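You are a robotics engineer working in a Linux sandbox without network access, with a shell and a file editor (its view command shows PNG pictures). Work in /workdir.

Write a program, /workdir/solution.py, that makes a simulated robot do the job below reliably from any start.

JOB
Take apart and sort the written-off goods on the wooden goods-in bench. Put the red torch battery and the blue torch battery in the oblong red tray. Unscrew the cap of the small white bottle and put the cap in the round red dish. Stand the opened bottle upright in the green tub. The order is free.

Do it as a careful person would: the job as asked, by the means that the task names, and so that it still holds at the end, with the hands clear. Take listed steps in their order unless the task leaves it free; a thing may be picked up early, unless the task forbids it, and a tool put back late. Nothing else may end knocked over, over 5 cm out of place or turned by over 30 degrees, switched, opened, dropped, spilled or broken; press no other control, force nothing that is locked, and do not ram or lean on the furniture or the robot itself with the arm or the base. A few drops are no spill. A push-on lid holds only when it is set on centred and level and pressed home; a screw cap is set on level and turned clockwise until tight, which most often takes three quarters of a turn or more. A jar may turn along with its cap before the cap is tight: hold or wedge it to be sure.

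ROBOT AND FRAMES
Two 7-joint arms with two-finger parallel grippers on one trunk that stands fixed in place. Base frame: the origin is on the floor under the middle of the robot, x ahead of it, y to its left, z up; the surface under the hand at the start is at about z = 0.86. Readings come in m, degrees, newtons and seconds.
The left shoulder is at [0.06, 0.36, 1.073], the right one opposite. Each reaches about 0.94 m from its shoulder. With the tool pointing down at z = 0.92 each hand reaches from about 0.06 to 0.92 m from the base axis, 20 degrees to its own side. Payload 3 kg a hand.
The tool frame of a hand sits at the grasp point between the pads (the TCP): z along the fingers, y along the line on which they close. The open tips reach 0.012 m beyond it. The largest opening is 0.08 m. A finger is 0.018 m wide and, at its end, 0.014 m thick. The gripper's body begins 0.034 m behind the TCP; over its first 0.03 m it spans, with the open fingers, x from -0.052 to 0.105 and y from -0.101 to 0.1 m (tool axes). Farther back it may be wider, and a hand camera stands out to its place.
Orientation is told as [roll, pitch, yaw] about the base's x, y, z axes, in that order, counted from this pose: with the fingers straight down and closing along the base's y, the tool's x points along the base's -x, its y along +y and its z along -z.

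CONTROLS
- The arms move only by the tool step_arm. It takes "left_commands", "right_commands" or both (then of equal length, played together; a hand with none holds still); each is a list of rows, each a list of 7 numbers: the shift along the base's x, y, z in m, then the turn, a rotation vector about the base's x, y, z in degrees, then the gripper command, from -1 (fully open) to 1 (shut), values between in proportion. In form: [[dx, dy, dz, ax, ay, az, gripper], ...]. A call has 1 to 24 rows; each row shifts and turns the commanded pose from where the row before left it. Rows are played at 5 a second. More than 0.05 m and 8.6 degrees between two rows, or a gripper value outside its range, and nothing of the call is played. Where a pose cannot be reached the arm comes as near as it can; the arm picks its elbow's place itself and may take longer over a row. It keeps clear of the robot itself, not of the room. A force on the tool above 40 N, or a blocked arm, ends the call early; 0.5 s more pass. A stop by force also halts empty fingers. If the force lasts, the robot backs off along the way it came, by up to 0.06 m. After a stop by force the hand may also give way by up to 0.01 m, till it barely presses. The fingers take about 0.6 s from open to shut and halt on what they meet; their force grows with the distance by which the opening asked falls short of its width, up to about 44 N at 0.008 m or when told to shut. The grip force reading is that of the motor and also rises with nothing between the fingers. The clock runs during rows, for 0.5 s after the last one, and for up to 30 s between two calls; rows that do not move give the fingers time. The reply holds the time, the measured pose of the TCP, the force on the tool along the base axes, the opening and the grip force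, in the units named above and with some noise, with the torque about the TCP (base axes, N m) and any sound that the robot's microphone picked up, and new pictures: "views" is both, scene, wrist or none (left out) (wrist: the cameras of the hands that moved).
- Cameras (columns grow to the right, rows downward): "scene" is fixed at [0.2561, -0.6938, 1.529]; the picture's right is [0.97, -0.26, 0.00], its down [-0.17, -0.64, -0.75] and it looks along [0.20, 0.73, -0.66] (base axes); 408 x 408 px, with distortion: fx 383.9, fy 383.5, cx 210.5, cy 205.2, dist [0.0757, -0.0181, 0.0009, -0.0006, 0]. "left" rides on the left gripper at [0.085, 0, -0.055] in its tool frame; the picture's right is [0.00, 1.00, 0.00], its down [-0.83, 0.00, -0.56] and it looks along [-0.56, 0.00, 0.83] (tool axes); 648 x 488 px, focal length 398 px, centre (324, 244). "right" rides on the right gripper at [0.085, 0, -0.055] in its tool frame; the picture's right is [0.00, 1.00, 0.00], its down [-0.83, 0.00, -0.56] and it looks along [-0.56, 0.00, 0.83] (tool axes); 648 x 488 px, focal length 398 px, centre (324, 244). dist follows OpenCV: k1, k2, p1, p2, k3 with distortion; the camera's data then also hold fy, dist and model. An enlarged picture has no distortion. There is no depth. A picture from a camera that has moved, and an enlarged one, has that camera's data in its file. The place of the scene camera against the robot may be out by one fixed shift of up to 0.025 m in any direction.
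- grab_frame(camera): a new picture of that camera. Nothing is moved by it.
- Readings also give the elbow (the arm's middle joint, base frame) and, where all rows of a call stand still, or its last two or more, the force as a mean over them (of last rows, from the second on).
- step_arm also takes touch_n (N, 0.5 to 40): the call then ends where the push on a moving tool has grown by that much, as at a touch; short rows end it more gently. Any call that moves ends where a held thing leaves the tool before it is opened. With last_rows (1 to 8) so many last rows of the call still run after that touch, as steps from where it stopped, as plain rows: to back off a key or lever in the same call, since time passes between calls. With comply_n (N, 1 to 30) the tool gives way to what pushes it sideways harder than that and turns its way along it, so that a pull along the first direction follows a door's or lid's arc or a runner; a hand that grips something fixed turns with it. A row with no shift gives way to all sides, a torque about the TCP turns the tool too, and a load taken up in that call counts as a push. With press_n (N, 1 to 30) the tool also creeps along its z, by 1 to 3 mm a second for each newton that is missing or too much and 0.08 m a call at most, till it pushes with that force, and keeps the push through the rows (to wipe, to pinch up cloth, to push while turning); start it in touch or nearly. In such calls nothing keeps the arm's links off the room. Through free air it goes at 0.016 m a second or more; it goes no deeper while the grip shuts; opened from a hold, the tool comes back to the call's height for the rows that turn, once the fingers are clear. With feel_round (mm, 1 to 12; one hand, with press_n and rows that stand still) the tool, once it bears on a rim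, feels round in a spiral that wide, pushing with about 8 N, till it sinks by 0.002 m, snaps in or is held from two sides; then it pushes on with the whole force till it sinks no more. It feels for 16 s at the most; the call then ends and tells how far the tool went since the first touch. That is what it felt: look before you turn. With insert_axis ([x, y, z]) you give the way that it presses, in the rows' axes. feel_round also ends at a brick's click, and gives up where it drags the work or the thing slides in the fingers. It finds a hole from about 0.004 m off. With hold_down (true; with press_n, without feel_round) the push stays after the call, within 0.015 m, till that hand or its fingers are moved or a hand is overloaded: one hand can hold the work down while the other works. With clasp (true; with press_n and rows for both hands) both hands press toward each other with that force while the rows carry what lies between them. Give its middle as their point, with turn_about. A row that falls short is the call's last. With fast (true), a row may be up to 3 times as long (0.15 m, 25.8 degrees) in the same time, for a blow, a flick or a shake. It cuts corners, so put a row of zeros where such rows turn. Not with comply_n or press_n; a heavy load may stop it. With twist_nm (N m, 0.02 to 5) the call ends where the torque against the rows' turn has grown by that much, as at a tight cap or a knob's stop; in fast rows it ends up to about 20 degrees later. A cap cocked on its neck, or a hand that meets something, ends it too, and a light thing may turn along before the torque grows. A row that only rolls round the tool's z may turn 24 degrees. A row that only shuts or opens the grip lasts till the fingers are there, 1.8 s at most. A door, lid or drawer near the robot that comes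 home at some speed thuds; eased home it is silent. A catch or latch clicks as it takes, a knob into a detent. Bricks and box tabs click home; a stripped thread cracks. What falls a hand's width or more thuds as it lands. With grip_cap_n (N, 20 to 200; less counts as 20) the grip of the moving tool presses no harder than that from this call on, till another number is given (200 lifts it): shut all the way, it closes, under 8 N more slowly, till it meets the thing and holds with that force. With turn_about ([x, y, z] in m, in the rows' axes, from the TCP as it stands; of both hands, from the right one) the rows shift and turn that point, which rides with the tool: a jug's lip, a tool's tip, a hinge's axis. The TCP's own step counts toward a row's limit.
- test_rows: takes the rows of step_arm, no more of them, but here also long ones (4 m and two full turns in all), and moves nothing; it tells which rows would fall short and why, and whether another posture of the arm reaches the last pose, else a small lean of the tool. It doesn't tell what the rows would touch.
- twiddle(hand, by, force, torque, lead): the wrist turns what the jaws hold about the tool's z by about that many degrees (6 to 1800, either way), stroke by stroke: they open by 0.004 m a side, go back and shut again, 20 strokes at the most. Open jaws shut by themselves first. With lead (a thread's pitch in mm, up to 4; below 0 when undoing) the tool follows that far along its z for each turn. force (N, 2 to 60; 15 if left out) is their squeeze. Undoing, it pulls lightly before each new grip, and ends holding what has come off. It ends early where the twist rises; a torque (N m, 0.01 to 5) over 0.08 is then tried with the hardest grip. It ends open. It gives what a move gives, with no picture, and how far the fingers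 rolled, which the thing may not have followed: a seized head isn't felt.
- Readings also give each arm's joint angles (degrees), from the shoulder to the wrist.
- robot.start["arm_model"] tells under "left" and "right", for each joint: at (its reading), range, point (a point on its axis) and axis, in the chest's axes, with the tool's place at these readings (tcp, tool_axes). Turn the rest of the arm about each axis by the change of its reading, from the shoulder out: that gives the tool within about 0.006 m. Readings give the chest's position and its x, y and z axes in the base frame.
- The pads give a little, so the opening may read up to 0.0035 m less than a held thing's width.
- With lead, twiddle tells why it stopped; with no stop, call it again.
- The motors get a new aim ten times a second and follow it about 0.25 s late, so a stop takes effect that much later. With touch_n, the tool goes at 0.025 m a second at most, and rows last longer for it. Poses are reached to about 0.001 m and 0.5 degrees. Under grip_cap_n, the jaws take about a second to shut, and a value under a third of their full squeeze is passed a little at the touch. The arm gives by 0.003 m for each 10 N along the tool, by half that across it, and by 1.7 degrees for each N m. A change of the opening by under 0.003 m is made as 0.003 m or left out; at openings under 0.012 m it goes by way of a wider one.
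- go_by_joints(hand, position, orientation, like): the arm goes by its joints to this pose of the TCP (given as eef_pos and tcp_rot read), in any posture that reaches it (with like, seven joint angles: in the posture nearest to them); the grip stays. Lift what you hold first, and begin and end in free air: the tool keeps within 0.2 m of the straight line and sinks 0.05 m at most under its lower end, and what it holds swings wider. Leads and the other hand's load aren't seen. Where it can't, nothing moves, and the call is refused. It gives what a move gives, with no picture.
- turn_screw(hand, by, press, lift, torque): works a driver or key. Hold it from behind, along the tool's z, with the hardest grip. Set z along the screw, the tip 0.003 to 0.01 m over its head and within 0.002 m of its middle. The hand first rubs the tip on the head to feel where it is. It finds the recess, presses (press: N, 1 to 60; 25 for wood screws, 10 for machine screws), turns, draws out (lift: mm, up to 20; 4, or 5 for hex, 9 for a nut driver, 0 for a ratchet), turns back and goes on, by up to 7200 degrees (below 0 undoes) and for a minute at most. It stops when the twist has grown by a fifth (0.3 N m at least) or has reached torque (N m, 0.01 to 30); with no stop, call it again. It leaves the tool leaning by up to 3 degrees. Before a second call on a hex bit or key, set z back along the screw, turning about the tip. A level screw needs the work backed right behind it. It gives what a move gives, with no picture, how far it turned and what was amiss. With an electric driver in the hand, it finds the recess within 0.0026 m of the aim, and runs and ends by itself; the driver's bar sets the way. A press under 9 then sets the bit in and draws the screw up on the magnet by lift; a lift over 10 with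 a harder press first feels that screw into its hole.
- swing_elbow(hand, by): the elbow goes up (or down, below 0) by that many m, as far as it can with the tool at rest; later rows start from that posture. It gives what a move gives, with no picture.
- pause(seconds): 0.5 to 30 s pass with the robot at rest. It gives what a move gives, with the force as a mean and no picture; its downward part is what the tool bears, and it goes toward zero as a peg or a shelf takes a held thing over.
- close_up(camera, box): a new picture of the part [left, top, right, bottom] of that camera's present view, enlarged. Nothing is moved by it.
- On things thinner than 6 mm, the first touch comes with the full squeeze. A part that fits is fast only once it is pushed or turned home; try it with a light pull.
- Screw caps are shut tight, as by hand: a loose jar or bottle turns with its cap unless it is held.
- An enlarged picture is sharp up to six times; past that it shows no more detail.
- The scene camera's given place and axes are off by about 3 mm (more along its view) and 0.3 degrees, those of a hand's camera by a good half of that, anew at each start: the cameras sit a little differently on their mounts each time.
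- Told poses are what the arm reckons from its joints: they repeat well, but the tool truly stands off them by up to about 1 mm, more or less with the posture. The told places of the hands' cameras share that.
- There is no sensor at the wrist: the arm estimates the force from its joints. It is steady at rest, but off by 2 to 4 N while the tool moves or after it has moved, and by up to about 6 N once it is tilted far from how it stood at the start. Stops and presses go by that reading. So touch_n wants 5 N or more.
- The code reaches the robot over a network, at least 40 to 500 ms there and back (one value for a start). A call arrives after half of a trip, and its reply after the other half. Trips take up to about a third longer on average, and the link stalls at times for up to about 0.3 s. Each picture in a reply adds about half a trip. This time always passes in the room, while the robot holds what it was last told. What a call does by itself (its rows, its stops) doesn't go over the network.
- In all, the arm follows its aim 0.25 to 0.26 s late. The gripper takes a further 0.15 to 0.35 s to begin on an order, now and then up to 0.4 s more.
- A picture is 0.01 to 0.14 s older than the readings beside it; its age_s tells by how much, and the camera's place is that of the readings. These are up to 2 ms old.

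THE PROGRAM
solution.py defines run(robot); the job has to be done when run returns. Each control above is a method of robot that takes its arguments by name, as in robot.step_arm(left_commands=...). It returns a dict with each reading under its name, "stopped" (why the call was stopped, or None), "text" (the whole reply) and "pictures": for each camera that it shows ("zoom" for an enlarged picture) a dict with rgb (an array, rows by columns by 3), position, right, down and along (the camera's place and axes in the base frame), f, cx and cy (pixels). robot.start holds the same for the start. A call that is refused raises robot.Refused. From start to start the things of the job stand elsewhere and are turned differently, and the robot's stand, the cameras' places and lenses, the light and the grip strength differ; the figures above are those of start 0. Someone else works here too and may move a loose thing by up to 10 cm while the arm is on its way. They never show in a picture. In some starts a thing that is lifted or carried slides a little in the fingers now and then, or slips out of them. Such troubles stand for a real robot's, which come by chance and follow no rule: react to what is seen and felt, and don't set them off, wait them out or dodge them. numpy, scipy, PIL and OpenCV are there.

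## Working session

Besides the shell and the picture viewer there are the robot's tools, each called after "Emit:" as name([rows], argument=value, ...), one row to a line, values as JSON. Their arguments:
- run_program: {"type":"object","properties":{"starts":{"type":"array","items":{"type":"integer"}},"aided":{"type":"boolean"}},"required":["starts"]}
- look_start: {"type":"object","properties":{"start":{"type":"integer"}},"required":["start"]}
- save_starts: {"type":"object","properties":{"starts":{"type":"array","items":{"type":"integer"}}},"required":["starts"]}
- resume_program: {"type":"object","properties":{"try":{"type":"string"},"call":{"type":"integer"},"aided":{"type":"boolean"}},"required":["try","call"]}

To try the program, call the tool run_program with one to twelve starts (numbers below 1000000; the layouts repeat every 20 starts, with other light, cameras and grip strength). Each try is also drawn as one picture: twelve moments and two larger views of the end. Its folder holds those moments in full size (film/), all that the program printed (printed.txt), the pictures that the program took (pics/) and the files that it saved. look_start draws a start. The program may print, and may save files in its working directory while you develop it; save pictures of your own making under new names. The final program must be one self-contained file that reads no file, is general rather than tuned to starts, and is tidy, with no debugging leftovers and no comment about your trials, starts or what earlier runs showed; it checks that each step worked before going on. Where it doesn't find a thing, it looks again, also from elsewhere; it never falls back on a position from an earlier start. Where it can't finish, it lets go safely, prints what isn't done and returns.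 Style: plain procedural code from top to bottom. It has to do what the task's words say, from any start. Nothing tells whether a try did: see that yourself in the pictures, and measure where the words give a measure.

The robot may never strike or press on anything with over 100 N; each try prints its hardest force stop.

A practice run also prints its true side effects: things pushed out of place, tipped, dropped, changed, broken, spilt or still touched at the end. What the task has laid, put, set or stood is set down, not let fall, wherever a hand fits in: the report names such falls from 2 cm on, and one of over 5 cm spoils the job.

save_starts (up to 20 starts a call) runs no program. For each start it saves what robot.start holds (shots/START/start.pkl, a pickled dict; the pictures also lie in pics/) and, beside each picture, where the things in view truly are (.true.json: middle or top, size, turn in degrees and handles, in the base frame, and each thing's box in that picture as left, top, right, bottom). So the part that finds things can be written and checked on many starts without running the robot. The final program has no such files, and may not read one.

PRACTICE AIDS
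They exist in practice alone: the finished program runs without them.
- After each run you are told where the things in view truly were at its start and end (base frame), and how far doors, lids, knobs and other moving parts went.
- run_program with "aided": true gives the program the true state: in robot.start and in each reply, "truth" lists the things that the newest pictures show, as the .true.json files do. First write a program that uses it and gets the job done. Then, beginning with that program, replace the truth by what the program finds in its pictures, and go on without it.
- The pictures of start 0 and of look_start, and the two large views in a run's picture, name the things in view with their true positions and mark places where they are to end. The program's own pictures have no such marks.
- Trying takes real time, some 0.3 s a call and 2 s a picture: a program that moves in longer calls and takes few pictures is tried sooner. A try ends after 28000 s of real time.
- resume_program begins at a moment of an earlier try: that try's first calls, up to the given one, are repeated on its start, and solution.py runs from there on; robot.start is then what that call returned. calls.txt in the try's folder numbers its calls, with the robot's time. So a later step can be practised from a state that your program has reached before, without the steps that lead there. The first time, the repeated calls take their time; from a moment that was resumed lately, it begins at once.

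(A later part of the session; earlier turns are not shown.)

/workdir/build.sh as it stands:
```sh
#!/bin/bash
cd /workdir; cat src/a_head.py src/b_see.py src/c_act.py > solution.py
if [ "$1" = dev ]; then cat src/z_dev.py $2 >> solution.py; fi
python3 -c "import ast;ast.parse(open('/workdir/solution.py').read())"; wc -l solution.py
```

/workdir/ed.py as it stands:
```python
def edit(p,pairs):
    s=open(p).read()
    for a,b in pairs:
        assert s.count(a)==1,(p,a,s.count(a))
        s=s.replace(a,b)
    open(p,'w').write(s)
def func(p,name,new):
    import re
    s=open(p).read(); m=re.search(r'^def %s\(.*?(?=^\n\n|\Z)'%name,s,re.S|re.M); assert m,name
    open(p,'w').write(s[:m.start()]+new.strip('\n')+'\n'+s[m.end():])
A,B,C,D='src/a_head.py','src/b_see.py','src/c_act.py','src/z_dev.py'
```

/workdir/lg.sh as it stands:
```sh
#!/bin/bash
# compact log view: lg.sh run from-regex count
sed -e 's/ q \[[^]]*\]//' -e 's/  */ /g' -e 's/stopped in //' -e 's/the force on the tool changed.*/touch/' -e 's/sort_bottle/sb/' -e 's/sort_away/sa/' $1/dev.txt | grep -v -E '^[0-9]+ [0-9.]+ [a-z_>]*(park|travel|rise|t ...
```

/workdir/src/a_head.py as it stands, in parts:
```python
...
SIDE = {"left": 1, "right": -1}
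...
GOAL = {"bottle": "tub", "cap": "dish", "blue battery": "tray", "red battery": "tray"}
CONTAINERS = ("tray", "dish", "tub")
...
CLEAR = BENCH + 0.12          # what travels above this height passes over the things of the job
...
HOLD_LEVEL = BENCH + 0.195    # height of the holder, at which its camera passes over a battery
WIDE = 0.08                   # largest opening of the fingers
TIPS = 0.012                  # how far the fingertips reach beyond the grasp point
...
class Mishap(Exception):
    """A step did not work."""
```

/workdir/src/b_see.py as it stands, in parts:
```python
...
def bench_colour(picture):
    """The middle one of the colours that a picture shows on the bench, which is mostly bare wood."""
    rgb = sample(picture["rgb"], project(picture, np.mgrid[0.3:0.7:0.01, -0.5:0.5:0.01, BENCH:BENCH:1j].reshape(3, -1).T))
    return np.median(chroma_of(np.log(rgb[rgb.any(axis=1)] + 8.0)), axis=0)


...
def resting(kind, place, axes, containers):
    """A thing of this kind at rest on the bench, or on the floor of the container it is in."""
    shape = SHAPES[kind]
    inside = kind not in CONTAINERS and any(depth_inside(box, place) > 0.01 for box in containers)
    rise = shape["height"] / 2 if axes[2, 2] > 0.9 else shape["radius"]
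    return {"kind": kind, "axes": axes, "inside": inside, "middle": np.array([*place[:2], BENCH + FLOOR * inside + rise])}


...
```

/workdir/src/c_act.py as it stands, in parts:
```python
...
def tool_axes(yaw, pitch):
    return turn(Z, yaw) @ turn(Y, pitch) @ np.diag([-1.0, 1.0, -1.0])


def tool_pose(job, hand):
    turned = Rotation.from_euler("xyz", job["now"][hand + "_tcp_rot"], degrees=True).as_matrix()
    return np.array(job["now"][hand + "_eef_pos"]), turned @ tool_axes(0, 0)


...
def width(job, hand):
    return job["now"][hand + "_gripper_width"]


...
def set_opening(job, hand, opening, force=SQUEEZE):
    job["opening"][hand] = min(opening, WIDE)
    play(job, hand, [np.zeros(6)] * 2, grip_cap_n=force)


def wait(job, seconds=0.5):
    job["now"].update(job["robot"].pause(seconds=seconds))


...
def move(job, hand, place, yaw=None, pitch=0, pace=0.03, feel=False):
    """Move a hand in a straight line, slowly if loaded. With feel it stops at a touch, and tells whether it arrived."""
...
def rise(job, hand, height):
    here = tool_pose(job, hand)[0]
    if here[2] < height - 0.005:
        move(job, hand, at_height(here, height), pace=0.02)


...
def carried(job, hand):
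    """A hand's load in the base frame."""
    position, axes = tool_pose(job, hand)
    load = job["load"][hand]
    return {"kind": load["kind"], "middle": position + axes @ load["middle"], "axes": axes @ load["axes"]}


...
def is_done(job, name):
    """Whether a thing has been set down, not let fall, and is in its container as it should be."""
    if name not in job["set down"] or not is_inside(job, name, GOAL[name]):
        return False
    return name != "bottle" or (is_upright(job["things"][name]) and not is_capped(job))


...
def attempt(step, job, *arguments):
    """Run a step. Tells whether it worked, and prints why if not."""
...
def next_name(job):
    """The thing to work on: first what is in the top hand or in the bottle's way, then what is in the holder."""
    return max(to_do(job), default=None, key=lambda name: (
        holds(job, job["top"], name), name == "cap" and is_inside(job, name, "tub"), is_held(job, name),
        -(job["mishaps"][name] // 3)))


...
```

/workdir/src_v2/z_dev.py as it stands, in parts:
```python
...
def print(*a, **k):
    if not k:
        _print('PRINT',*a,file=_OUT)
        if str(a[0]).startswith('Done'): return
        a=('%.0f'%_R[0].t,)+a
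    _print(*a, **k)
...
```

```bash
cd /workdir && for f in runs/0*/dev.txt; do grep "strokes:" $f | sed -e 's/F \[[^]]*\]//' | cut -c1-170 | sed "s|^|$(basename $(dirname $f)) |" ; done | awk '{print}' | cut -c1-200 | sed 's/sort_bottle>unscrew//' | tail -60; python3 -c "
import pickle
s=pickle.load(open('shots/0/start.pkl','rb'))
for h in ('left','right'): print([j['range'] for j in s['arm_model'][h]['joints']] if 'joints' in s['arm_model'][h] else s['arm_model'][h])
"
```

```text
003_start1 ['fingers rolled: -400.0', 'strokes: 5', 'stopped: it has come off its thread and is still held']
004_start1 ['fingers rolled: -400.0', 'strokes: 5', 'stopped: it has come off its thread and is still held']
004_start12 ['fingers rolled: -420.0', 'strokes: 3', 'stopped: it has come off its thread and is still held']
004_start2 ['fingers rolled: -400.0', 'strokes: 3', 'stopped: it has come off its thread and is still held']
004_start3 ['fingers rolled: -226.0', 'strokes: 5', 'stopped: the arm has no room for the strokes']
004_start4 ['fingers rolled: -225.0', 'strokes: 5', 'stopped: the arm has no room for the strokes']
004_start6 ['fingers rolled: 0.0', 'strokes: 0', 'stopped: the jaws are shut, and hold nothing']
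005_start4 250 414.6 open_and_ R [0.4676, -0.0505, 1.1181] yaw -140  w 0.0435 q [27, -8, 9, 121, 2, 67, -184]  ## fingers rolled: -400.0 ## strokes: 3 STOP it has
005_start6 242 343.9 open_and_ R [0.5692, -0.0501, 1.1179] yaw -140  w 0.0435 q [7, 8, 26, 102, -3, 71, -186]  ## fingers rolled: -400.0 ## strokes: 3 STOP it has
006_start4 41 97.2  R [0.4697, -0.0501, 1.1329] yaw -140  w 0.0432 g 21.4 q [28, -8, 9, 119, 2, 69, -184]  ## fingers rolled: -400.0 ## strokes: 3 STOP it has com
007_start2 33 77.9  R [0.4693, -0.1046, 1.1328] yaw -140  w 0.0437 g 25.6 q [30, -13, 1, 124, 0, 70, -189]  ## fingers rolled: -400.0 ## strokes: 3 STOP it has co
007_start6 33 72.9  R [0.5686, -0.0528, 1.1332] yaw -140  w 0.0432 g 21.2 q [7, 7, 26, 102, -3, 72, -187]  ## fingers rolled: -400.0 ## strokes: 3 STOP it has com
007_start7 33 73.5  R [0.5674, -0.048, 1.1334] yaw -140  w 0.0437 g 22.8 q [2, 7, 32, 102, -4, 72, -186]  ## fingers rolled: -400.0 ## strokes: 3 STOP it has come
009_start10 41 100.1  R [0.4659, -0.0045, 1.133] yaw -140  w 0.0437 g 22.7 q [17, -4, 23, 113, 2, 70, -180]  ## fingers rolled: -400.0 ## strokes: 3 STOP it has co
009_start2 118 204.2  R [0.4709, -0.0953, 1.133] yaw -140  w 0.0437 g 26.2 q [26, -13, 6, 123, 2, 69, -189]  ## fingers rolled: -400.0 ## strokes: 3 STOP it has c
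009_start3 33 77.0  R [0.4717, -0.1513, 1.1338] yaw -140  w 0.0428 g 21.6 q [33, -18, -5, 128, -2, 69, -192]  ## fingers rolled: -400.0 ## strokes: 3 STOP it has 
009_start5 33 82.2  R [0.5161, -0.1045, 1.1331] yaw -149  w 0.0436 g 24.5 q [17, -7, 11, 117, 2, 69, -183]  ## fingers rolled: -390.0 ## strokes: 3 STOP it has co
009_start8 33 84.4  R [0.4701, -0.106, 1.1336] yaw -140  w 0.0436 g 24.9 q [29, -13, 3, 124, 1, 70, -189]  ## fingers rolled: -400.0 ## strokes: 3 STOP it has com
009_start9 33 76.6  R [0.5201, -0.1009, 1.1332] yaw -150  w 0.0432 g 22.1 q [16, -6, 12, 116, 1, 70, -182]  ## fingers rolled: -390.0 ## strokes: 3 STOP it has co
010_start10 41 102.5  R [0.4697, -0.0051, 1.1329] yaw -140  w 0.0437 g 22.3 q [16, -3, 24, 113, 1, 70, -180]  ## fingers rolled: -400.0 ## strokes: 3 STOP it has c
010_start13 33 78.1  R [0.4675, -0.05, 1.1327] yaw -140  w 0.0437 g 21.4 q [24, -8, 13, 119, 2, 70, -185]  ## fingers rolled: -400.0 ## strokes: 3 STOP it has come
010_start14 33 83.8  R [0.5662, 0.0014, 1.1335] yaw -110  w 0.0434 g 21.6 q [-8, 16, 49, 95, -12, 74, -206]  ## fingers rolled: -430.0 ## strokes: 3 STOP it has co
010_start3 33 75.0  R [0.4718, -0.1482, 1.1329] yaw -139  w 0.0435 g 22.2 q [32, -17, -5, 128, -2, 69, -192]  ## fingers rolled: -400.0 ## strokes: 3 STOP it has 
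010_start9 33 77.9  R [0.5197, -0.0995, 1.1331] yaw -150  w 0.0432 g 22.2 q [16, -6, 13, 116, 2, 70, -182]  ## fingers rolled: -390.0 ## strokes: 3 STOP it has co
011_start0 33 77.9  R [0.4695, -0.099, 1.1332] yaw -140  w 0.0431 g 21.7 q [30, -13, 3, 124, 1, 69, -188]  ## fingers rolled: -400.0 ## strokes: 3 STOP it has com
011_start1 33 75.1  R [0.4677, -0.1499, 1.1345] yaw -140  w 0.0437 g 21.6 q [31, -18, -3, 128, -1, 69, -192]  ## fingers rolled: -400.0 ## strokes: 3 STOP it has 
011_start2 33 81.5  R [0.4713, -0.0988, 1.1334] yaw -140  w 0.0437 g 26.2 q [25, -13, 7, 123, 1, 70, -189]  ## fingers rolled: -400.0 ## strokes: 3 STOP it has co
011_start2 46 142.3  R [0.4714, -0.0996, 1.1403] yaw -114  w 0.0425 g 51.7 q [58, -14, -24, 123, -6, 70, -209]  ## fingers rolled: -340.0 ## strokes: 6 STOP it ha
011_start5 33 84.0  R [0.5202, -0.1034, 1.1329] yaw -150  w 0.0428 g 23.4 q [15, -6, 13, 116, 2, 70, -183]  ## fingers rolled: -390.0 ## strokes: 3 STOP it has co
011_start7 33 74.8  R [0.5697, -0.0489, 1.1325] yaw -140  w 0.0434 g 22.4 q [-3, 8, 36, 101, -5, 72, -185]  ## fingers rolled: -400.0 ## strokes: 3 STOP it has co
011_start8 33 84.3  R [0.4685, -0.1008, 1.1339] yaw -140  w 0.0436 g 25.1 q [29, -13, 3, 124, 1, 69, -188]  ## fingers rolled: -400.0 ## strokes: 3 STOP it has co
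012_start0 32 80.5  R [0.4683, -0.0986, 1.1327] yaw -140  w 0.0431 g 22.1 q [29, -13, 3, 124, 1, 69, -188]  ## fingers rolled: -400.0 ## strokes: 3 STOP it has co
012_start1 32 77.0  R [0.4684, -0.1502, 1.1338] yaw -140  w 0.0437 g 21.4 q [31, -18, -3, 128, -1, 69, -192]  ## fingers rolled: -400.0 ## strokes: 3 STOP it has 
012_start12 52 115.5  R [0.5631, 0.0516, 1.133] yaw -110  w 0.0432 g 22.1 q [-2, 23, 50, 87, -18, 78, -200]  ## fingers rolled: -430.0 ## strokes: 3 STOP it has co
012_start2 32 83.2  R [0.4699, -0.0977, 1.1339] yaw -140  w 0.0437 g 26.4 q [26, -13, 7, 124, 2, 69, -188]  ## fingers rolled: -400.0 ## strokes: 3 STOP it has co
012_start7 32 77.0  R [0.5692, -0.0461, 1.1324] yaw -140  w 0.0434 g 22.6 q [-3, 8, 37, 101, -6, 73, -185]  ## fingers rolled: -400.0 ## strokes: 3 STOP it has co
016_start11 32 80.0  R [0.4673, -0.1023, 1.1333] yaw -140  w 0.0434 g 22.7 q [29, -13, 3, 124, 1, 70, -189]  ## fingers rolled: -400.0 ## strokes: 3 STOP it has co
016_start12 32 80.1  R [0.5658, 0.0501, 1.1336] yaw -110  w 0.0432 g 21.2 q [0, 24, 49, 86, -18, 79, -201]  ## fingers rolled: -430.0 ## strokes: 3 STOP it has com
016_start16 32 77.8  R [0.4697, -0.0518, 1.1336] yaw -140  w 0.0436 g 25.2 q [24, -8, 13, 119, 2, 70, -185]  ## fingers rolled: -400.0 ## strokes: 3 STOP it has co
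016_start4 57 137.1  R [0.4696, -0.0547, 1.1363] yaw -140  w 0.0432 g 22.5 q [24, -9, 12, 119, 3, 70, -185]  ## fingers rolled: -400.0 ## strokes: 3 STOP it has c
016_start7 32 77.2  R [0.569, -0.0499, 1.1332] yaw -140  w 0.0437 g 22.8 q [-2, 8, 36, 102, -5, 72, -185]  ## fingers rolled: -400.0 ## strokes: 3 STOP it has com
017_start11 32 83.1  R [0.4674, -0.1001, 1.1337] yaw -140  w 0.0434 g 22.9 q [29, -13, 3, 124, 2, 70, -189]  ## fingers rolled: -400.0 ## strokes: 3 STOP it has co
017_start13 32 81.8  R [0.4672, -0.0504, 1.1325] yaw -140  w 0.0437 g 21.4 q [24, -9, 13, 119, 2, 69, -185]  ## fingers rolled: -400.0 ## strokes: 3 STOP it has co
017_start15 32 84.5  R [0.4684, -0.0965, 1.134] yaw -140  w 0.0437 g 26.0 q [28, -13, 4, 123, 1, 70, -189]  ## fingers rolled: -400.0 ## strokes: 3 STOP it has com
017_start17 40 100.9  R [0.467, -0.0008, 1.1328] yaw -140  w 0.0436 g 26.1 q [16, -3, 25, 113, 1, 71, -180]  ## fingers rolled: -400.0 ## strokes: 3 STOP it has co
017_start18 32 79.6  R [0.5693, -0.0055, 1.1338] yaw -130  w 0.0432 g 21.8 q [-2, 14, 42, 95, -10, 74, -189]  ## fingers rolled: -410.0 ## strokes: 3 STOP it has c
017_start19 32 90.4  R [0.5706, -0.0477, 1.1342] yaw -140  w 0.0435 g 25.0 q [-3, 8, 37, 101, -5, 73, -185]  ## fingers rolled: -400.0 ## strokes: 3 STOP it has co
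{'at': [17.56, -11.77, 6.09, 120.52, 1.31, 71.33, 23.17], 'range': [[-164.0, 164.0], [-99.0, 99.0], [-164.0, 164.0], [6.0, 174.0], [-164.0, 164.0], [-33.0, 179.0], [-209.0, 119.0]], 'point': [[0.06, 0.36, 0.0], [0.06, 0.36, 0.0], [-0.0014, 0.3794, 0.3094], [0.0725, 0.3469, 0.3261], [0.4305, 0.1921, 0.2803], [0.4305, 0.1921, 0.2803], [0.5112, 0.1577, 0.1731]], 'axis': [[0.0, 0.0, -1.0], [0.3017, 0.9534, 0.0], [0.1944, -0.0615, -0.979], [0.399, 0.9167, 0.0216], [-0.8707, 0.3714, 0.3225], [0.3923, 0.9198, -0.0001], [0.0023, -0.0009, 1.0]], 'slides': [False, False, False, False, False, False, False], 'tcp': [0.511, 0.1577, 0.0731], 'tool_axes': [[-1.0, -0.0012, 0.0023], [-0.0012, 1.0, 0.0009], [-0.0023, 0.0009, -1.0]]}
{'at': [6.03, -14.81, 6.34, 127.43, 1.79, 67.29, 11.55], 'range': [[-164.0, 164.0], [-99.0, 99.0], [-164.0, 164.0], [6.0, 174.0], [-164.0, 164.0], [-33.0, 179.0], [-209.0, 119.0]], 'point': [[0.06, -0.36, 0.0], [0.06, -0.36, 0.0], [-0.0203, -0.3685, 0.3055], [0.0575, -0.3511, 0.3265], [0.4354, -0.2717, 0.2544], [0.4354, -0.2717, 0.2544], [0.5216, -0.2541, 0.1474]], 'axis': [[0.0, 0.0, 1.0], [-0.1051, 0.9945, 0.0], [-0.2542, -0.0269, 0.9668], [-0.2107, 0.9771, -0.0282], [0.9041, 0.1838, -0.3859], [-0.199, 0.98, 0.0006], [0.0001, 0.0006, -1.0]], 'slides': [False, False, False, False, False, False, False], 'tcp': [0.5216, -0.2541, 0.0474], 'tool_axes': [[-1.0, 0.0013, -0.0001], [0.0013, 1.0, 0.0006], [0.0001, 0.0006, -1.0]]}
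```

```bash
cd /workdir && cat > solution.py <<'E'
import numpy as np, cv2
def show(tag,r):
    b=[(t['centre'],t['yaw'],t['tilt']) for t in r.get('truth',[]) if t['name'] in('lid','pill bottle') and 'centre' in t]
    print(tag,r['right_eef_pos'],r['right_tcp_rot'][2],r['right_contact_force'],r['right_moment'][2],r['right_gripper_width'],r['right_grasp_force'],b,(r['stopped'] or '')[:60])
def g(w): return 1-2*w/0.08
def run(robot):
    show('start',robot.start)
    def mv(tag,d=(0,0,0),a=0,w=0.0515,n=2,**k): show(tag,robot.step_arm(right_commands=[[d[0]/n,d[1]/n,d[2]/n,0,0,a/n,g(w)]]*n,**k))
    mv('down',(0,0,-0.004),w=0,n=2,touch_n=7,grip_cap_n=25)
    mv('open',w=0.06)
    for i in range(4): mv('twist',a=-28,n=4,w=0.06)
    mv('down',(0,0,-0.002),w=0.06,n=1)
    mv('shut',w=0,grip_cap_n=25)
    mv('up',(0,0,0.03),n=8,w=0,touch_n=7)
    r=robot.close_up(camera='right',box=[130,280,520,488]); cv2.imwrite('z2.png',r['pictures']['zoom']['rgb'][...,::-1])
E
```

```text
(no output)
```

Emit:
resume_program(try="021_start1146", call=32, aided=true)

```text
start 1146: the program ran to its end; ended at 93 s after 10 calls; force stops 0; side effects: pill bottle is still touched; pill bottle/cap is still touched; picture: runs/024_start1146/film.png
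truly, at the start (base frame, m): torch battery middle [0.47, 0.1, 0.89], turned 180.0 degrees; faulty goods tray top [0.53, 0.3, 0.864], turned -180.0 degrees; torch battery middle [0.59, 0.11, 0.89], turned 180.0 degrees; pill bottle middle [0.57, -0.05, 0.908], turned -180.0 degrees; ball dish top [0.55, -0.25, 0.864], turned 180.0 degrees; food waste tub top [0.72, -0.25, 0.863], turned -180.0 degrees; ball dish middle [0.55, -0.25, 0.878], turned 180.0 degrees; lid middle [0.57, -0.05, 0.95], turned 180.0 degrees; food waste tub middle [0.72, -0.25, 0.89], turned -180.0 degrees; faulty goods tray middle [0.53, 0.3, 0.882], turned -180.0 degrees; delivery note middle [0.75, 0.09, 0.86], turned -94.0 degrees; can press ram middle [0.769, -0.6, 1.091], slid to 0.0 (shut 0.0, open 0.105); empty carton middle [0.8, 0.47, 0.95], turned -87.0 degrees; rubber stamp middle [0.8, -0.1, 0.899], turned -90.0 degrees
truly, at the end (base frame, m): torch battery middle [0.47, 0.1, 0.89], turned 180.0 degrees; faulty goods tray top [0.53, 0.3, 0.864], turned -180.0 degrees; torch battery middle [0.59, 0.11, 0.89], turned 180.0 degrees; pill bottle middle [0.57, -0.055, 1.084], turned -179.0 degrees; lid middle [0.571, -0.058, 1.129], turned 155.0 degrees; ball dish middle [0.55, -0.25, 0.878], turned 180.0 degrees; rubber stamp middle [0.8, -0.1, 0.899], turned -90.0 degrees; delivery note middle [0.75, 0.09, 0.86], turned -94.0 degrees; faulty goods tray middle [0.53, 0.3, 0.882], turned -180.0 degrees
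truly, parts that move: can press ram slides from 0 (shut) to 105 (open) mm: 0 at the start, 0 to 0 on the way, 0 at the end
start [0.5694, -0.0521, 1.1338] -140.4 [-0.1, -0.2, -1.1] 0.03 0.0429 23.2 [([0.57, -0.053, 1.081], -180.0, 0), ([0.57, -0.052, 1.132], -140.0, 1)] it has come off its thread and is still held
down [0.5697, -0.052, 1.13] -140.4 [0.2, 0.3, -0.6] 0.1 0.0429 23.4 [([0.57, -0.053, 1.081], -180.0, 1), ([0.57, -0.052, 1.128], -140.0, 1)] 
open [0.5682, -0.0504, 1.1296] -140.3 [-4.1, 2.2, -0.8] 0.06 0.0597 0.1 [([0.572, -0.055, 1.081], -179.0, 3), ([0.574, -0.057, 1.129], -140.0, 2)] 
twist [0.5693, -0.0502, 1.1294] -168.2 [1.3, 4.3, -1.9] -0.01 0.0597 0.0 [([0.57, -0.055, 1.081], -179.0, 3), ([0.572, -0.059, 1.129], -168.0, 2)] 
twist [0.5703, -0.0514, 1.1297] 163.4 [1.9, 2.4, -2.4] -0.05 0.0597 0.1 [([0.569, -0.056, 1.081], -179.0, 4), ([0.569, -0.06, 1.129], 163.0, 2)] 
twist [0.5692, -0.0518, 1.1295] 135.5 [1.6, -1.8, -1.3] 0.07 0.06 0.1 [([0.57, -0.055, 1.081], -179.0, 4), ([0.571, -0.058, 1.126], 155.0, 4)] 
twist [0.5697, -0.0516, 1.1296] 107.4 [0.7, 0.2, -1.5] 0.04 0.06 0.1 [([0.57, -0.055, 1.081], -179.0, 4), ([0.571, -0.058, 1.126], 155.0, 4)] 
down [0.57, -0.0518, 1.1281] 107.6 [1.1, 0.2, -1.2] 0.07 0.06 0.0 [([0.57, -0.055, 1.081], -179.0, 4), ([0.571, -0.058, 1.126], 155.0, 4)] 
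shut [0.5693, -0.0519, 1.1281] 107.6 [-0.4, -0.7, -0.7] 0.03 0.0432 24.8 [([0.57, -0.055, 1.081], -179.0, 4), ([0.571, -0.058, 1.126], 155.0, 4)] 
up [0.5694, -0.052, 1.1311] 107.6 [1.6, -0.2, -2.8] 0.16 0.0432 24.9 [([0.57, -0.055, 1.084], -179.0, 4), ([0.571, -0.058, 1.129], 155.0, 4)] stopped in row 4 (right hand): the force on the tool changed
```

```bash
cd /workdir && cat > solution.py <<'E'
import numpy as np, cv2
def show(tag,r):
    b=[(t['centre'],t['yaw'],t['tilt']) for t in r.get('truth',[]) if t['name'] in('lid','pill bottle') and 'centre' in t]
    print(tag,r['right_eef_pos'],r['right_tcp_rot'][2],r['right_contact_force'],r['right_moment'][2],r['right_gripper_width'],r['right_grasp_force'],b,(r['stopped'] or '')[:60])
def g(w): return 1-2*w/0.08
def run(robot):
    show('start',robot.start)
    def mv(tag,d=(0,0,0),a=0,w=0.0515,n=2,**k): show(tag,robot.step_arm(right_commands=[[d[0]/n,d[1]/n,d[2]/n,0,0,a/n,g(w)]]*n,**k))
    mv('open',w=0.06)
    for i in range(4): mv('twist',a=-28,n=4,w=0.06)
    for i in range(2): mv('twist',a=-54,n=8,w=0.06)
    mv('down',(0,0,-0.006),w=0.06,n=2)
    mv('shut',w=0,grip_cap_n=25)
    mv('up',(0,0,0.03),n=8,w=0,touch_n=7)
    r=robot.close_up(camera='right',box=[130,280,520,488]); cv2.imwrite('z2.png',r['pictures']['zoom']['rgb'][...,::-1])
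E
```

```text
(no output)
```

Emit:
resume_program(try="021_start1146", call=32, aided=true)

```text
start 1146: the program ran to its end; ended at 96 s after 11 calls; force stops 0; side effects: pill bottle is still touched; pill bottle/cap is still touched; picture: runs/025_start1146/film.png
truly, at the start (base frame, m): torch battery middle [0.47, 0.1, 0.89], turned 180.0 degrees; faulty goods tray top [0.53, 0.3, 0.864], turned -180.0 degrees; torch battery middle [0.59, 0.11, 0.89], turned 180.0 degrees; pill bottle middle [0.57, -0.05, 0.908], turned -180.0 degrees; ball dish top [0.55, -0.25, 0.864], turned 180.0 degrees; food waste tub top [0.72, -0.25, 0.863], turned -180.0 degrees; ball dish middle [0.55, -0.25, 0.878], turned 180.0 degrees; lid middle [0.57, -0.05, 0.95], turned 180.0 degrees; food waste tub middle [0.72, -0.25, 0.89], turned -180.0 degrees; faulty goods tray middle [0.53, 0.3, 0.882], turned -180.0 degrees; delivery note middle [0.75, 0.09, 0.86], turned -94.0 degrees; can press ram middle [0.769, -0.6, 1.091], slid to 0.0 (shut 0.0, open 0.105); empty carton middle [0.8, 0.47, 0.95], turned -87.0 degrees; rubber stamp middle [0.8, -0.1, 0.899], turned -90.0 degrees
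truly, at the end (base frame, m): torch battery middle [0.47, 0.1, 0.89], turned 180.0 degrees; faulty goods tray top [0.53, 0.3, 0.864], turned -180.0 degrees; torch battery middle [0.59, 0.11, 0.89], turned 180.0 degrees; pill bottle middle [0.57, -0.053, 1.083], turned -180.0 degrees; ball dish top [0.55, -0.25, 0.864], turned 180.0 degrees; food waste tub top [0.72, -0.25, 0.863], turned -180.0 degrees; lid middle [0.571, -0.053, 1.129], turned 167.0 degrees; ball dish middle [0.55, -0.25, 0.878], turned 180.0 degrees; rubber stamp middle [0.8, -0.1, 0.899], turned -90.0 degrees; delivery note middle [0.75, 0.09, 0.86], turned -94.0 degrees; food waste tub middle [0.72, -0.25, 0.89], turned -180.0 degrees; faulty goods tray middle [0.53, 0.3, 0.882], turned -180.0 degrees
truly, parts that move: can press ram slides from 0 (shut) to 105 (open) mm: 0 at the start, 0 to 0 on the way, 0 at the end
start [0.5694, -0.0521, 1.1338] -140.4 [-0.1, -0.2, -1.1] 0.03 0.0429 23.2 [([0.57, -0.053, 1.081], -180.0, 0), ([0.57, -0.052, 1.132], -140.0, 1)] it has come off its thread and is still held
open [0.5681, -0.0508, 1.1335] -140.3 [-3.9, 2.0, -1.4] 0.03 0.0597 0.0 [([0.572, -0.054, 1.081], -179.0, 3), ([0.574, -0.057, 1.133], -140.0, 2)] 
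twist [0.5689, -0.0504, 1.1338] -168.3 [1.0, 0.5, -1.2] 0.01 0.0597 0.1 [([0.57, -0.055, 1.081], -179.0, 3), ([0.571, -0.059, 1.133], -168.0, 1)] 
twist [0.5702, -0.0514, 1.1334] 163.6 [3.0, 1.1, -1.1] 0.0 0.06 0.1 [([0.57, -0.056, 1.081], -179.0, 4), ([0.569, -0.06, 1.133], 164.0, 3)] 
twist [0.5698, -0.0517, 1.1339] 135.4 [0.3, 0.0, -1.5] 0.05 0.06 0.1 [([0.57, -0.055, 1.081], -179.0, 4), ([0.571, -0.058, 1.126], 167.0, 4)] 
twist [0.57, -0.0521, 1.1337] 107.4 [1.6, -2.7, -0.7] 0.12 0.06 0.0 [([0.57, -0.055, 1.081], -179.0, 4), ([0.571, -0.058, 1.126], 167.0, 4)] 
twist [0.5702, -0.0518, 1.1336] 53.5 [0.8, -2.5, -1.4] -0.03 0.06 0.1 [([0.57, -0.055, 1.081], -179.0, 4), ([0.571, -0.058, 1.126], 167.0, 4)] 
twist [0.5701, -0.0524, 1.1338] -0.4 [0.5, 0.2, -1.5] -0.04 0.06 0.1 [([0.57, -0.055, 1.081], -179.0, 4), ([0.571, -0.058, 1.126], 167.0, 4)] 
down [0.5701, -0.052, 1.1276] -0.2 [1.2, -0.2, -0.6] 0.13 0.06 0.0 [([0.57, -0.055, 1.081], -179.0, 4), ([0.571, -0.058, 1.126], 167.0, 4)] 
shut [0.5703, -0.0523, 1.1286] -0.3 [0.8, -3.1, -0.2] 0.08 0.0435 25.0 [([0.57, -0.052, 1.081], -179.0, 1), ([0.571, -0.053, 1.126], 167.0, 1)] 
up [0.5699, -0.052, 1.1317] -0.3 [0.0, -1.0, -1.9] 0.02 0.0435 24.7 [([0.57, -0.053, 1.083], -180.0, 1), ([0.571, -0.053, 1.129], 167.0, 1)] stopped in row 3 (right hand): the force on the tool changed
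```

```bash
cd /workdir && cat runs/022_start1146/printed.txt | cut -c1-220; cat > solution.py <<'E'
import numpy as np, cv2
def show(tag,r):
    b=[(t['centre'],t['yaw'],t['tilt']) for t in r.get('truth',[]) if t['name'] in('lid','ball dish') and 'centre' in t]
    print(tag,r['right_eef_pos'],r['right_tcp_rot'],r['right_contact_force'],r['right_gripper_width'],r['right_grasp_force'],b,(r['stopped'] or '')[:60])
def g(w): return 1-2*w/0.08
def run(robot):
    show('start',robot.start)
    def mv(tag,d=(0,0,0),a=0,w=0.0515,n=2,**k): show(tag,robot.step_arm(right_commands=[[d[0]/n,d[1]/n,d[2]/n,0,a/n,0,g(w)]]*n,**k))
    def shot(n):
        r=robot.close_up(camera='right',box=[130,280,520,488]); cv2.imwrite(n,r['pictures']['zoom']['rgb'][...,::-1])
    mv('open')
    shot('z0.png')
    for a in (-7,-7,14,7,7,-14): mv('rock',a=a,n=3,touch_n=12,turn_about=[0,0,-0.012])
    shot('z1.png')
    mv('up',(0,0,0.03),n=6)
    shot('z2.png')
E
```

```text
start [0.5493, -0.2503, 0.8775] [0.8, -1.2, -1.6] 0.0429 23.0 [([0.548, -0.25, 0.876], 0.0, 0)] 
open [0.5493, -0.2503, 0.8775] [0.6, -1.2, -1.7] 0.0519 0.1 [([0.548, -0.246, 0.876], 0.0, 0)] 
up [0.5493, -0.2502, 0.8975] [1.0, -0.7, -1.0] 0.0519 0.1 [([0.548, -0.246, 0.896], 0.0, 0)] 
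down [0.5498, -0.2504, 0.8781] [1.4, -1.8, -0.2] 0.0519 0.2 [([0.548, -0.246, 0.877], 0.0, 0)] 
shut [0.5498, -0.2504, 0.878] [1.3, -1.7, -0.1] 0.0426 24.9 [([0.548, -0.251, 0.877], 0.0, 1)] 
open [0.5498, -0.2504, 0.878] [1.4, -1.7, -0.1] 0.0516 0.1 [([0.548, -0.246, 0.877], 0.0, 0)] 
up [0.5495, -0.2505, 0.898] [2.6, -2.2, -2.0] 0.0516 0.1 [([0.548, -0.246, 0.897], 0.0, 0)] 
down [0.5491, -0.2507, 0.8777] [2.1, -1.1, -0.5] 0.0516 0.2 [([0.548, -0.247, 0.876], 0.0, 0)] 
shut200 [0.5491, -0.2508, 0.8777] [2.1, -1.1, -0.5] 0.0426 49.6 [([0.548, -0.251, 0.877], 0.0, 1)] 
open [0.5491, -0.2508, 0.8777] [2.1, -1.0, -0.8] 0.0516 0.1 [([0.548, -0.247, 0.876], 0.0, 0)] 
up [0.5489, -0.251, 0.8973] [2.6, -1.3, -1.5] 0.0516 0.1 [([0.548, -0.247, 0.896], 0.0, 0)] 
down [0.5493, -0.2506, 0.8775] [2.5, -1.1, -1.4] 0.0516 0.0 [([0.548, -0.247, 0.876], 0.0, 0)] 
press [0.55, -0.2507, 0.8785] [2.8, -1.1, -2.1] 0.0516 0.1 [([0.549, -0.247, 0.877], 0.0, 0)] stopped in row 6 (right hand): the force on the tool changed
twist [0.5499, -0.2508, 0.8769] [1.0, -0.5, -2.6] 0.0516 0.1 [([0.552, -0.247, 0.876], -40.0, 0)] 
twist [0.5502, -0.2504, 0.8769] [1.0, -0.6, -2.1] 0.0516 0.0 [([0.546, -0.248, 0.876], 40.0, 0)] 
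twist [0.55, -0.2507, 0.877] [1.2, -0.9, -1.3] 0.0516 0.2 [([0.549, -0.247, 0.876], 0.0, 0)] 
up [0.55, -0.2503, 0.8965] [1.7, -1.7, -2.6] 0.0516 0.1 [([0.549, -0.246, 0.895], 0.0, 0)] 
```

Emit:
resume_program(try="021_start1146", call=44, aided=true)

```text
start 1146: the program ran to its end; ended at 115 s after 11 calls; force stops 0; side effects: pill bottle is still touched; picture: runs/026_start1146/film.png
truly, at the start (base frame, m): torch battery middle [0.47, 0.1, 0.89], turned 180.0 degrees; faulty goods tray top [0.53, 0.3, 0.864], turned -180.0 degrees; torch battery middle [0.59, 0.11, 0.89], turned 180.0 degrees; pill bottle middle [0.57, -0.05, 0.908], turned -180.0 degrees; ball dish top [0.55, -0.25, 0.864], turned 180.0 degrees; food waste tub top [0.72, -0.25, 0.863], turned -180.0 degrees; ball dish middle [0.55, -0.25, 0.878], turned 180.0 degrees; lid middle [0.57, -0.05, 0.95], turned 180.0 degrees; food waste tub middle [0.72, -0.25, 0.89], turned -180.0 degrees; faulty goods tray middle [0.53, 0.3, 0.882], turned -180.0 degrees; delivery note middle [0.75, 0.09, 0.86], turned -94.0 degrees; can press ram middle [0.769, -0.6, 1.091], slid to 0.0 (shut 0.0, open 0.105); empty carton middle [0.8, 0.47, 0.95], turned -87.0 degrees; rubber stamp middle [0.8, -0.1, 0.899], turned -90.0 degrees
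truly, at the end (base frame, m): torch battery middle [0.47, 0.1, 0.89], turned 180.0 degrees; faulty goods tray top [0.53, 0.3, 0.864], turned -180.0 degrees; torch battery middle [0.59, 0.11, 0.89], turned 180.0 degrees; pill bottle middle [0.57, -0.053, 1.081], turned -180.0 degrees; ball dish top [0.551, -0.252, 0.864], turned 180.0 degrees; lid middle [0.546, -0.247, 0.873], turned -6.0 degrees; ball dish middle [0.551, -0.252, 0.878], turned 180.0 degrees; food waste tub middle [0.72, -0.25, 0.89], turned -180.0 degrees; rubber stamp middle [0.8, -0.1, 0.899], turned -90.0 degrees; delivery note middle [0.75, 0.09, 0.86], turned -94.0 degrees; faulty goods tray middle [0.53, 0.3, 0.882], turned -180.0 degrees
truly, parts that move: can press ram slides from 0 (shut) to 105 (open) mm: 0 at the start, 0 to 0 on the way, 0 at the end
start [0.5493, -0.2503, 0.8775] [-0.2, -0.2, 0.0] [0.8, -1.2, -1.6] 0.0429 23.0 [([0.548, -0.25, 0.876], 0.0, 0), ([0.55, -0.25, 0.878], 180.0, 0)] 
open [0.5493, -0.2503, 0.8775] [-0.2, -0.2, 0.0] [0.6, -1.2, -1.7] 0.0519 0.1 [([0.55, -0.25, 0.878], 180.0, 0), ([0.548, -0.246, 0.876], 0.0, 0)] 
rock [0.5474, -0.2504, 0.8781] [0.0, -7.3, -0.1] [1.4, -0.6, -0.4] 0.0519 0.0 [([0.546, -0.246, 0.877], 0.0, 7), ([0.55, -0.25, 0.878], 180.0, 0)] 
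rock [0.5466, -0.2501, 0.8786] [0.0, -14.1, -0.1] [2.3, 0.5, 2.8] 0.0522 0.4 [([0.545, -0.246, 0.878], 0.0, 14), ([0.55, -0.25, 0.878], -180.0, 0)] 
rock [0.5492, -0.2507, 0.877] [-0.1, -0.1, -0.1] [1.1, -1.6, 0.9] 0.0519 0.2 [([0.55, -0.251, 0.878], -180.0, 0), ([0.548, -0.246, 0.876], 0.0, 0)] 
rock [0.5503, -0.2508, 0.8778] [0.0, 7.0, 0.0] [2.0, -1.2, -1.5] 0.0519 0.1 [([0.55, -0.251, 0.878], -180.0, 0), ([0.549, -0.246, 0.877], 0.0, 7)] 
rock [0.5522, -0.25, 0.8785] [0.0, 13.6, 0.2] [0.6, -1.7, 3.9] 0.0522 0.2 [([0.55, -0.251, 0.878], -180.0, 0), ([0.551, -0.246, 0.878], 0.0, 14)] 
rock [0.5492, -0.2508, 0.8769] [0.1, -0.2, 0.1] [1.2, -0.3, -1.7] 0.0519 0.0 [([0.551, -0.252, 0.878], 180.0, 0), ([0.546, -0.247, 0.873], -6.0, 0)] 
up [0.5491, -0.2503, 0.9069] [0.1, -0.1, 0.2] [1.2, -0.4, -2.1] 0.0519 0.1 [([0.546, -0.247, 0.873], -6.0, 0), ([0.551, -0.252, 0.878], 180.0, 0)]
```

```bash
cd /workdir && python3 - <<'E'
from ed import *
func(C,'let_go','''
def let_go(job, hand):
    """Open the fingers, only a little so that they do not jam in a container, and rise clear.

    Shutting them up there tells whether the load has caught on a pad and come along. If so, the open
    fingers rock it free the next time that it is set down.
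    """
    load, place = job["load"][hand], tool_pose(job, hand)[0]
    job["things"][load["name"]] = carried(job, hand)
    job["load"][hand] = None
    set_opening(job, hand, load["width"] + (0.008 if load["name"] == "cap" else 0.016))
    for pitch in (-15, 15, 0) if load.get("caught") else ():
        move(job, hand, place, pitch=pitch, feel=True)
    move(job, hand, place + 0.05 * Z, pace=0.01)
    set_opening(job, hand, 0)
    wait(job)
    if width(job, hand) > 0.6 * load["width"]:
        job["load"][hand] = dict(load, caught=True)
        raise Mishap(f"the {load['name']} has caught on a finger")
    job["set down"].add(load["name"])
    job["opening"][hand] = WIDE
    rise(job, hand, CLEAR + TIPS)
''')
E
./build.sh dev
```

```text
1183 solution.py
```

Emit:
run_program(starts=[1146], aided=true)

```text
start 1146: the program ran to its end; ended at 302 s after 164 calls; force stops 0; side effects: none; picture: runs/027_start1146/film.png
truly, at the start (base frame, m): torch battery middle [0.47, 0.1, 0.89], turned 180.0 degrees; faulty goods tray top [0.53, 0.3, 0.864], turned -180.0 degrees; torch battery middle [0.59, 0.11, 0.89], turned 180.0 degrees; pill bottle middle [0.57, -0.05, 0.908], turned -180.0 degrees; ball dish top [0.55, -0.25, 0.864], turned 180.0 degrees; food waste tub top [0.72, -0.25, 0.863], turned -180.0 degrees; ball dish middle [0.55, -0.25, 0.878], turned 180.0 degrees; lid middle [0.57, -0.05, 0.95], turned 180.0 degrees; food waste tub middle [0.72, -0.25, 0.89], turned -180.0 degrees; faulty goods tray middle [0.53, 0.3, 0.882], turned -180.0 degrees; delivery note middle [0.75, 0.09, 0.86], turned -94.0 degrees; can press ram middle [0.769, -0.6, 1.091], slid to 0.0 (shut 0.0, open 0.105); empty carton middle [0.8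, 0.47, 0.95], turned -87.0 degrees; rubber stamp middle [0.8, -0.1, 0.899], turned -90.0 degrees
truly, at the end (base frame, m): torch battery middle [0.486, 0.302, 0.894], turned -180.0 degrees; faulty goods tray top [0.53, 0.3, 0.864], turned -180.0 degrees; torch battery middle [0.546, 0.301, 0.894], turned 180.0 degrees; pill bottle middle [0.718, -0.251, 0.912], turned 180.0 degrees; ball dish top [0.55, -0.25, 0.864], turned -180.0 degrees; faulty goods tray middle [0.53, 0.3, 0.882], turned -180.0 degrees
truly, parts that move: can press ram slides from 0 (shut) to 105 (open) mm: 0 at the start, 0 to 0 on the way, 0 at the end
```

```bash
cd /workdir && cat runs/027_start1146/printed.txt; grep PRINT runs/027_start1146/dev.txt; ./lg.sh runs/027_start1146 strokes 45
```

```text
PRINT Done: the bottle into the tub.
PRINT Done: the cap into the dish.
PRINT Done: the blue battery into the tray.
PRINT Done: the red battery into the tray.
32 80.5 sb>unscrew R [0.5699, -0.0518, 1.1333] yaw -140 F [-0.4, -1.4, -2.1] w 0.0435 g 24.9 ## fingers rolled: -400.0 ## strokes: 3 STOP it has come 
33 82.7 sb>unscrew R [0.5702, -0.0518, 1.1639] yaw -140 F [2.7, -2.0, -1.8] w 0.0435 g 25.4 
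 track dish [ 0.549 -0.2505 0.8775] U 0.84 err [-1 0 -1] tilt 0 off 1.6
39 95.8 sa>put R [0.549, -0.2509, 0.9927] yaw 0 F [-0.2, -0.3, -2.6] w 0.0435 g 25.1 
40 97.3 sa>put R [0.5489, -0.2498, 0.9507] yaw 0 F [1.6, -1.0, 0.1] w 0.0435 g 24.8 
 track dish [ 0.549 -0.2505 0.8775] U 0.77 err [-1 0 -1] tilt 0 off 0.0
43 102.7 sa>put>lower R [0.5491, -0.2502, 0.8847] yaw 0 F [-0.3, -1.2, -1.0] w 0.0435 g 24.7 
44 104.3 sa>put>lower R [0.5495, -0.2503, 0.8778] yaw 0 F [-0.1, -0.9, -1.3] w 0.0435 g 25.1 
45 105.7 sa>put>let_go R [0.5494, -0.2504, 0.8779] yaw 0 F [-0.2, -1.0, -1.2] w 0.0516 g 0.1 
46 107.4 sa>put>let_go R [0.5488, -0.2503, 0.9282] yaw 0 F [1.4, -0.4, -1.8] w 0.0516 g 0.0 
47 110.4 sa>put>let_go R [0.5488, -0.2504, 0.928] yaw 0 F [1.2, -0.4, -1.9] w 0.0 g 0.0 
 track dish [ 0.5495 -0.251 0.8775] U 0.9 err [ 0 -1 -1] tilt 0 off 0.7
 track cap [ 0.5485 -0.2513 0.872 ] U 0.94 err [-1 -1 -1] tilt 0 off 2.3
 in holder bottle [ 0.5704 -0.0526 1.0784] U 0.82 err [ 0 -1 3] tilt 0 axis [0. 0. 1.]
57 121.9 sb>take_top R [0.5703, -0.0525, 1.1568] yaw 0 F [1.0, -2.1, -1.3] w 0.0673 g 0.0 
58 123.9 sb>take_top R [0.5702, -0.053, 1.1265] yaw 0 F [0.7, -0.3, -1.1] w 0.0673 g 0.0 
59 126.3 sb>take_top>close_on R [0.5702, -0.0527, 1.1267] yaw 0 F [0.6, -0.2, -0.9] w 0.0377 g 21.5 
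61 128.9 sb>release_body L [0.5703, -0.0504, 1.0559] yaw 87 F [-4.0, -1.3, -2.2] w 0.08 g 0.0 
62 131.9 sb>release_body>draw_back L [0.5702, 0.0085, 1.0559] yaw 35 F [-4.4, -1.2, -1.9] w 0.08 g 0.1 
66 142.7 sb R [0.5707, -0.0524, 1.0326] yaw 0 F [2.1, -0.6, -1.8] w 0.0368 g 24.2 
 track tub [ 0.719 -0.2505 0.8895] U 0.75 err [-1 0 -1] tilt 0 off 4.7
70 150.1 sb>put R [0.719, -0.2508, 1.0311] yaw 0 F [1.4, -1.3, -1.2] w 0.0368 g 24.4 
71 151.1 sb>put R [0.719, -0.2494, 1.0313] yaw 0 F [1.9, -1.2, -1.4] w 0.0368 g 24.2 
 track tub [ 0.719 -0.2505 0.8895] U 0.74 err [-1 0 -1] tilt 0 off 0.0
74 156.4 sb>put>lower R [0.7194, -0.2506, 0.9628] yaw 0 F [1.1, 0.1, -0.2] w 0.0368 g 23.7 
75 158.7 sb>put>lower R [0.7195, -0.2493, 0.9585] yaw 0 F [1.5, -0.7, -0.9] w 0.0368 g 23.9 STOP row 8 (right hand): touch
77 161.6 sb>put>let_go R [0.7187, -0.2507, 0.9588] yaw 0 F [1.1, -0.5, -0.9] w 0.0536 g 0.1 
78 163.2 sb>put>let_go R [0.7196, -0.2503, 1.0081] yaw 0 F [1.1, -2.0, -0.7] w 0.0536 g 0.0 
79 166.2 sb>put>let_go R [0.7187, -0.2499, 1.0086] yaw 0 F [-0.1, -1.8, 0.0] w 0.0 g 34.7 
 track tub [ 0.7195 -0.251 0.8895] U 0.9 err [ 0 -1 -1] tilt 0 off 0.7
 track bottle [ 0.7197 -0.2517 0.907 ] U 0.84 err [ 2 -1 0] tilt 0 off 3.8
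 track blue battery [0.5865 0.1105 0.8892] U 0.94 err [-3 1 -1] tilt 0 off 2.0
89 181.8 fetch>pick>aim L [0.5871, 0.1103, 1.07] yaw 0 F [0.1, 0.1, 0.4] w 0.06 g 0.1 
90 187.3 fetch>pick>come_down L [0.5868, 0.1101, 0.9525] yaw 0 F [-0.9, 0.6, 0.4] w 0.06 g 0.1 
91 188.1 fetch>pick>come_down L [0.5866, 0.1102, 0.9473] yaw 0 F [-0.6, 0.2, 0.2] w 0.06 g 0.1 
 track blue battery [0.5865 0.1115 0.8892] U 0.86 err [-3 2 -1] tilt 0 off 1.0
94 190.3 fetch>pick>aim L [0.5862, 0.1114, 0.9474] yaw 0 F [-0.4, 0.0, 0.4] w 0.06 g 0.0 
95 192.9 fetch>pick>come_down L [0.5859, 0.1123, 0.9003] yaw 0 F [1.1, 0.1, 1.0] w 0.06 g 0.2 
98 196.5 fetch>pick>close_on L [0.5865, 0.1122, 0.9007] yaw 0 F [0.9, 0.5, 1.3] w 0.0328 g 24.4 
 track tray [0.527 0.302 0.882] U 0.7 err [-3 2 0] tilt 0 off 2.0
104 207.9 sa>put L [0.5421, 0.3029, 1.0204] yaw 0 F [0.4, -0.3, -1.9] w 0.0328 g 24.8 
105 209.4 sa>put L [0.5421, 0.3022, 0.9799] yaw 0 F [1.4, 0.2, -2.0] w 0.0328 g 25.1 
 track tray [0.527 0.302 0.882] U 0.63 err [-3 2 0] tilt 0 off 0.0
108 214.8 sa>put>lower L [0.5422, 0.3024, 0.9125] yaw 0 F [1.1, 0.4, -1.2] w 0.0328 g 25.2 
109 217.2 sa>put>lower L [0.5422, 0.3016, 0.9048] yaw 0 F [1.0, 0.3, -0.3] w 0.0328 g 25.1 STOP row 8 (left hand): touch
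```

View /workdir/runs/027_start1146/film.png

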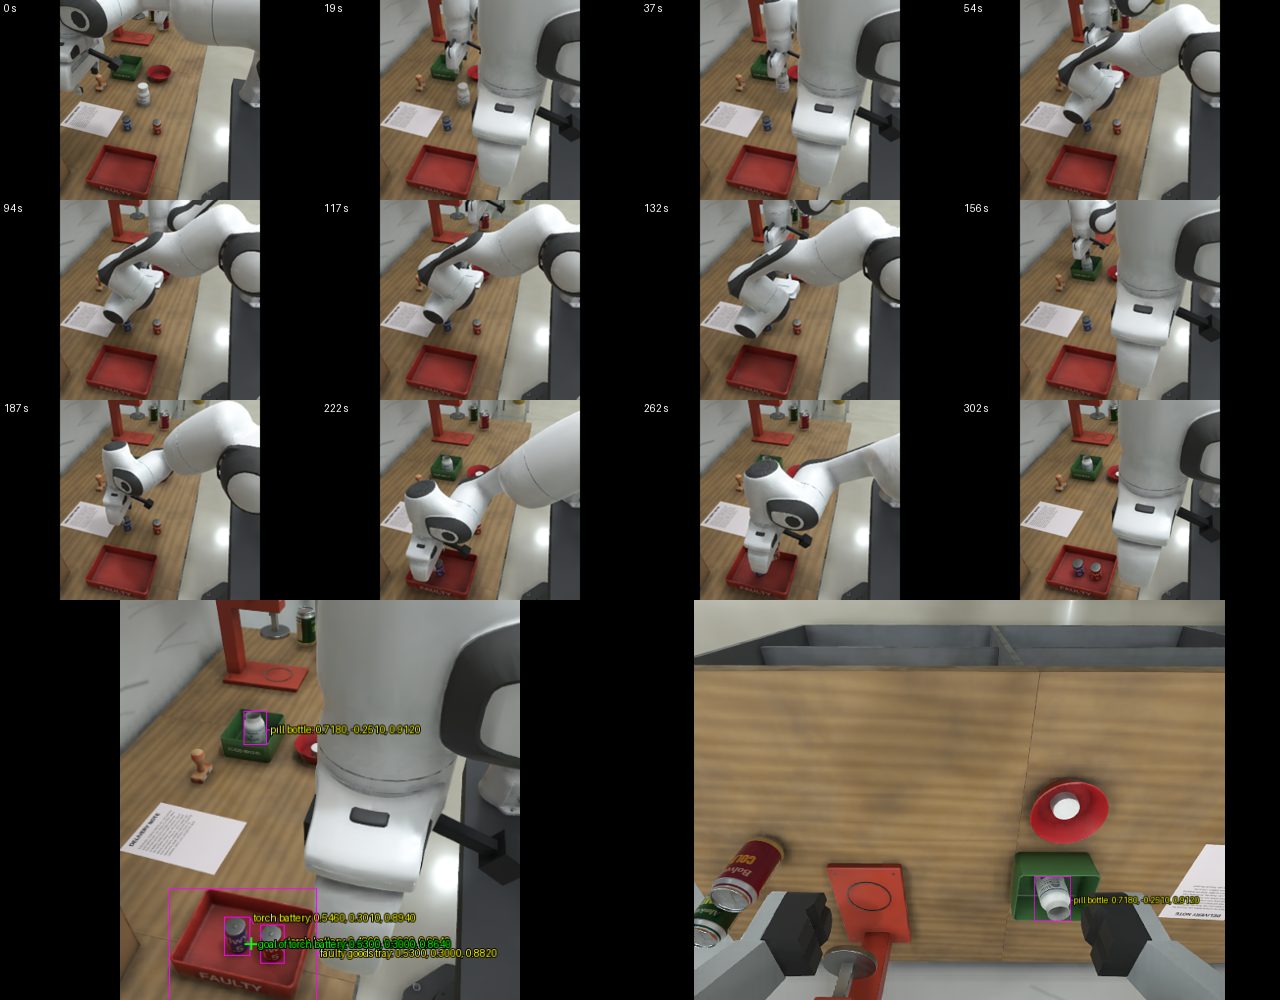

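```bash
cd /workdir && cat > t_hook.py <<'E'

def _test(robot):
    job = {"robot": robot, "now": dict(robot.start), "things": {}, "set down": set(),
           "mishaps": dict.fromkeys([*GOAL, *CONTAINERS], 0), "bottle kinds": ["open bottle"],
           "opening": dict.fromkeys(SIDE, 0), "load": dict.fromkeys(SIDE), "top": "right", "station": np.array([0.57,-0.05,HOLD_LEVEL])}
    wait(job)
    job["wood"] = dict.fromkeys(SIDE, bench_colour(robot.grab_frame(camera="right")["pictures"]["right"]))
    job["things"]["dish"] = resting("dish", [0.55,-0.25], np.eye(3), [])
    job["things"]["tub"] = resting("tub", [0.72,-0.25], np.eye(3), [])
    job["things"]["cap"] = dict(resting("cap", [0.57,-0.05], np.eye(3), []), lost=True)
    b = {"kind":"open bottle","middle":np.array([0.57,-0.053,1.076]),"axes":np.eye(3)}
    job["things"]["bottle"] = dict(b, lost=True)
    p, a = tool_pose(job, "left")
    job["load"] = {"right": {"name": "cap", "kind": "cap", "width": 0.0435, "middle": 0.004 * Z, "axes": tool_axes(0, 0)},
                   "left": {"name":"bottle","kind":"open bottle","width":width(job,"left"),"middle":(b["middle"]-p)@a,"axes":a.T}}
    move(job, "right", tool_pose(job, "right")[0] + 0.03 * Z, pace=0.004, feel=True)
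    for _ in range(4):
        name = next_name(job); print(name)
        if name != "cap": break
        attempt(work_on, job, name)
    print("cap done", is_done(job, "cap"))
E
./build.sh dev t_hook.py
```

```text
1204 solution.py
```

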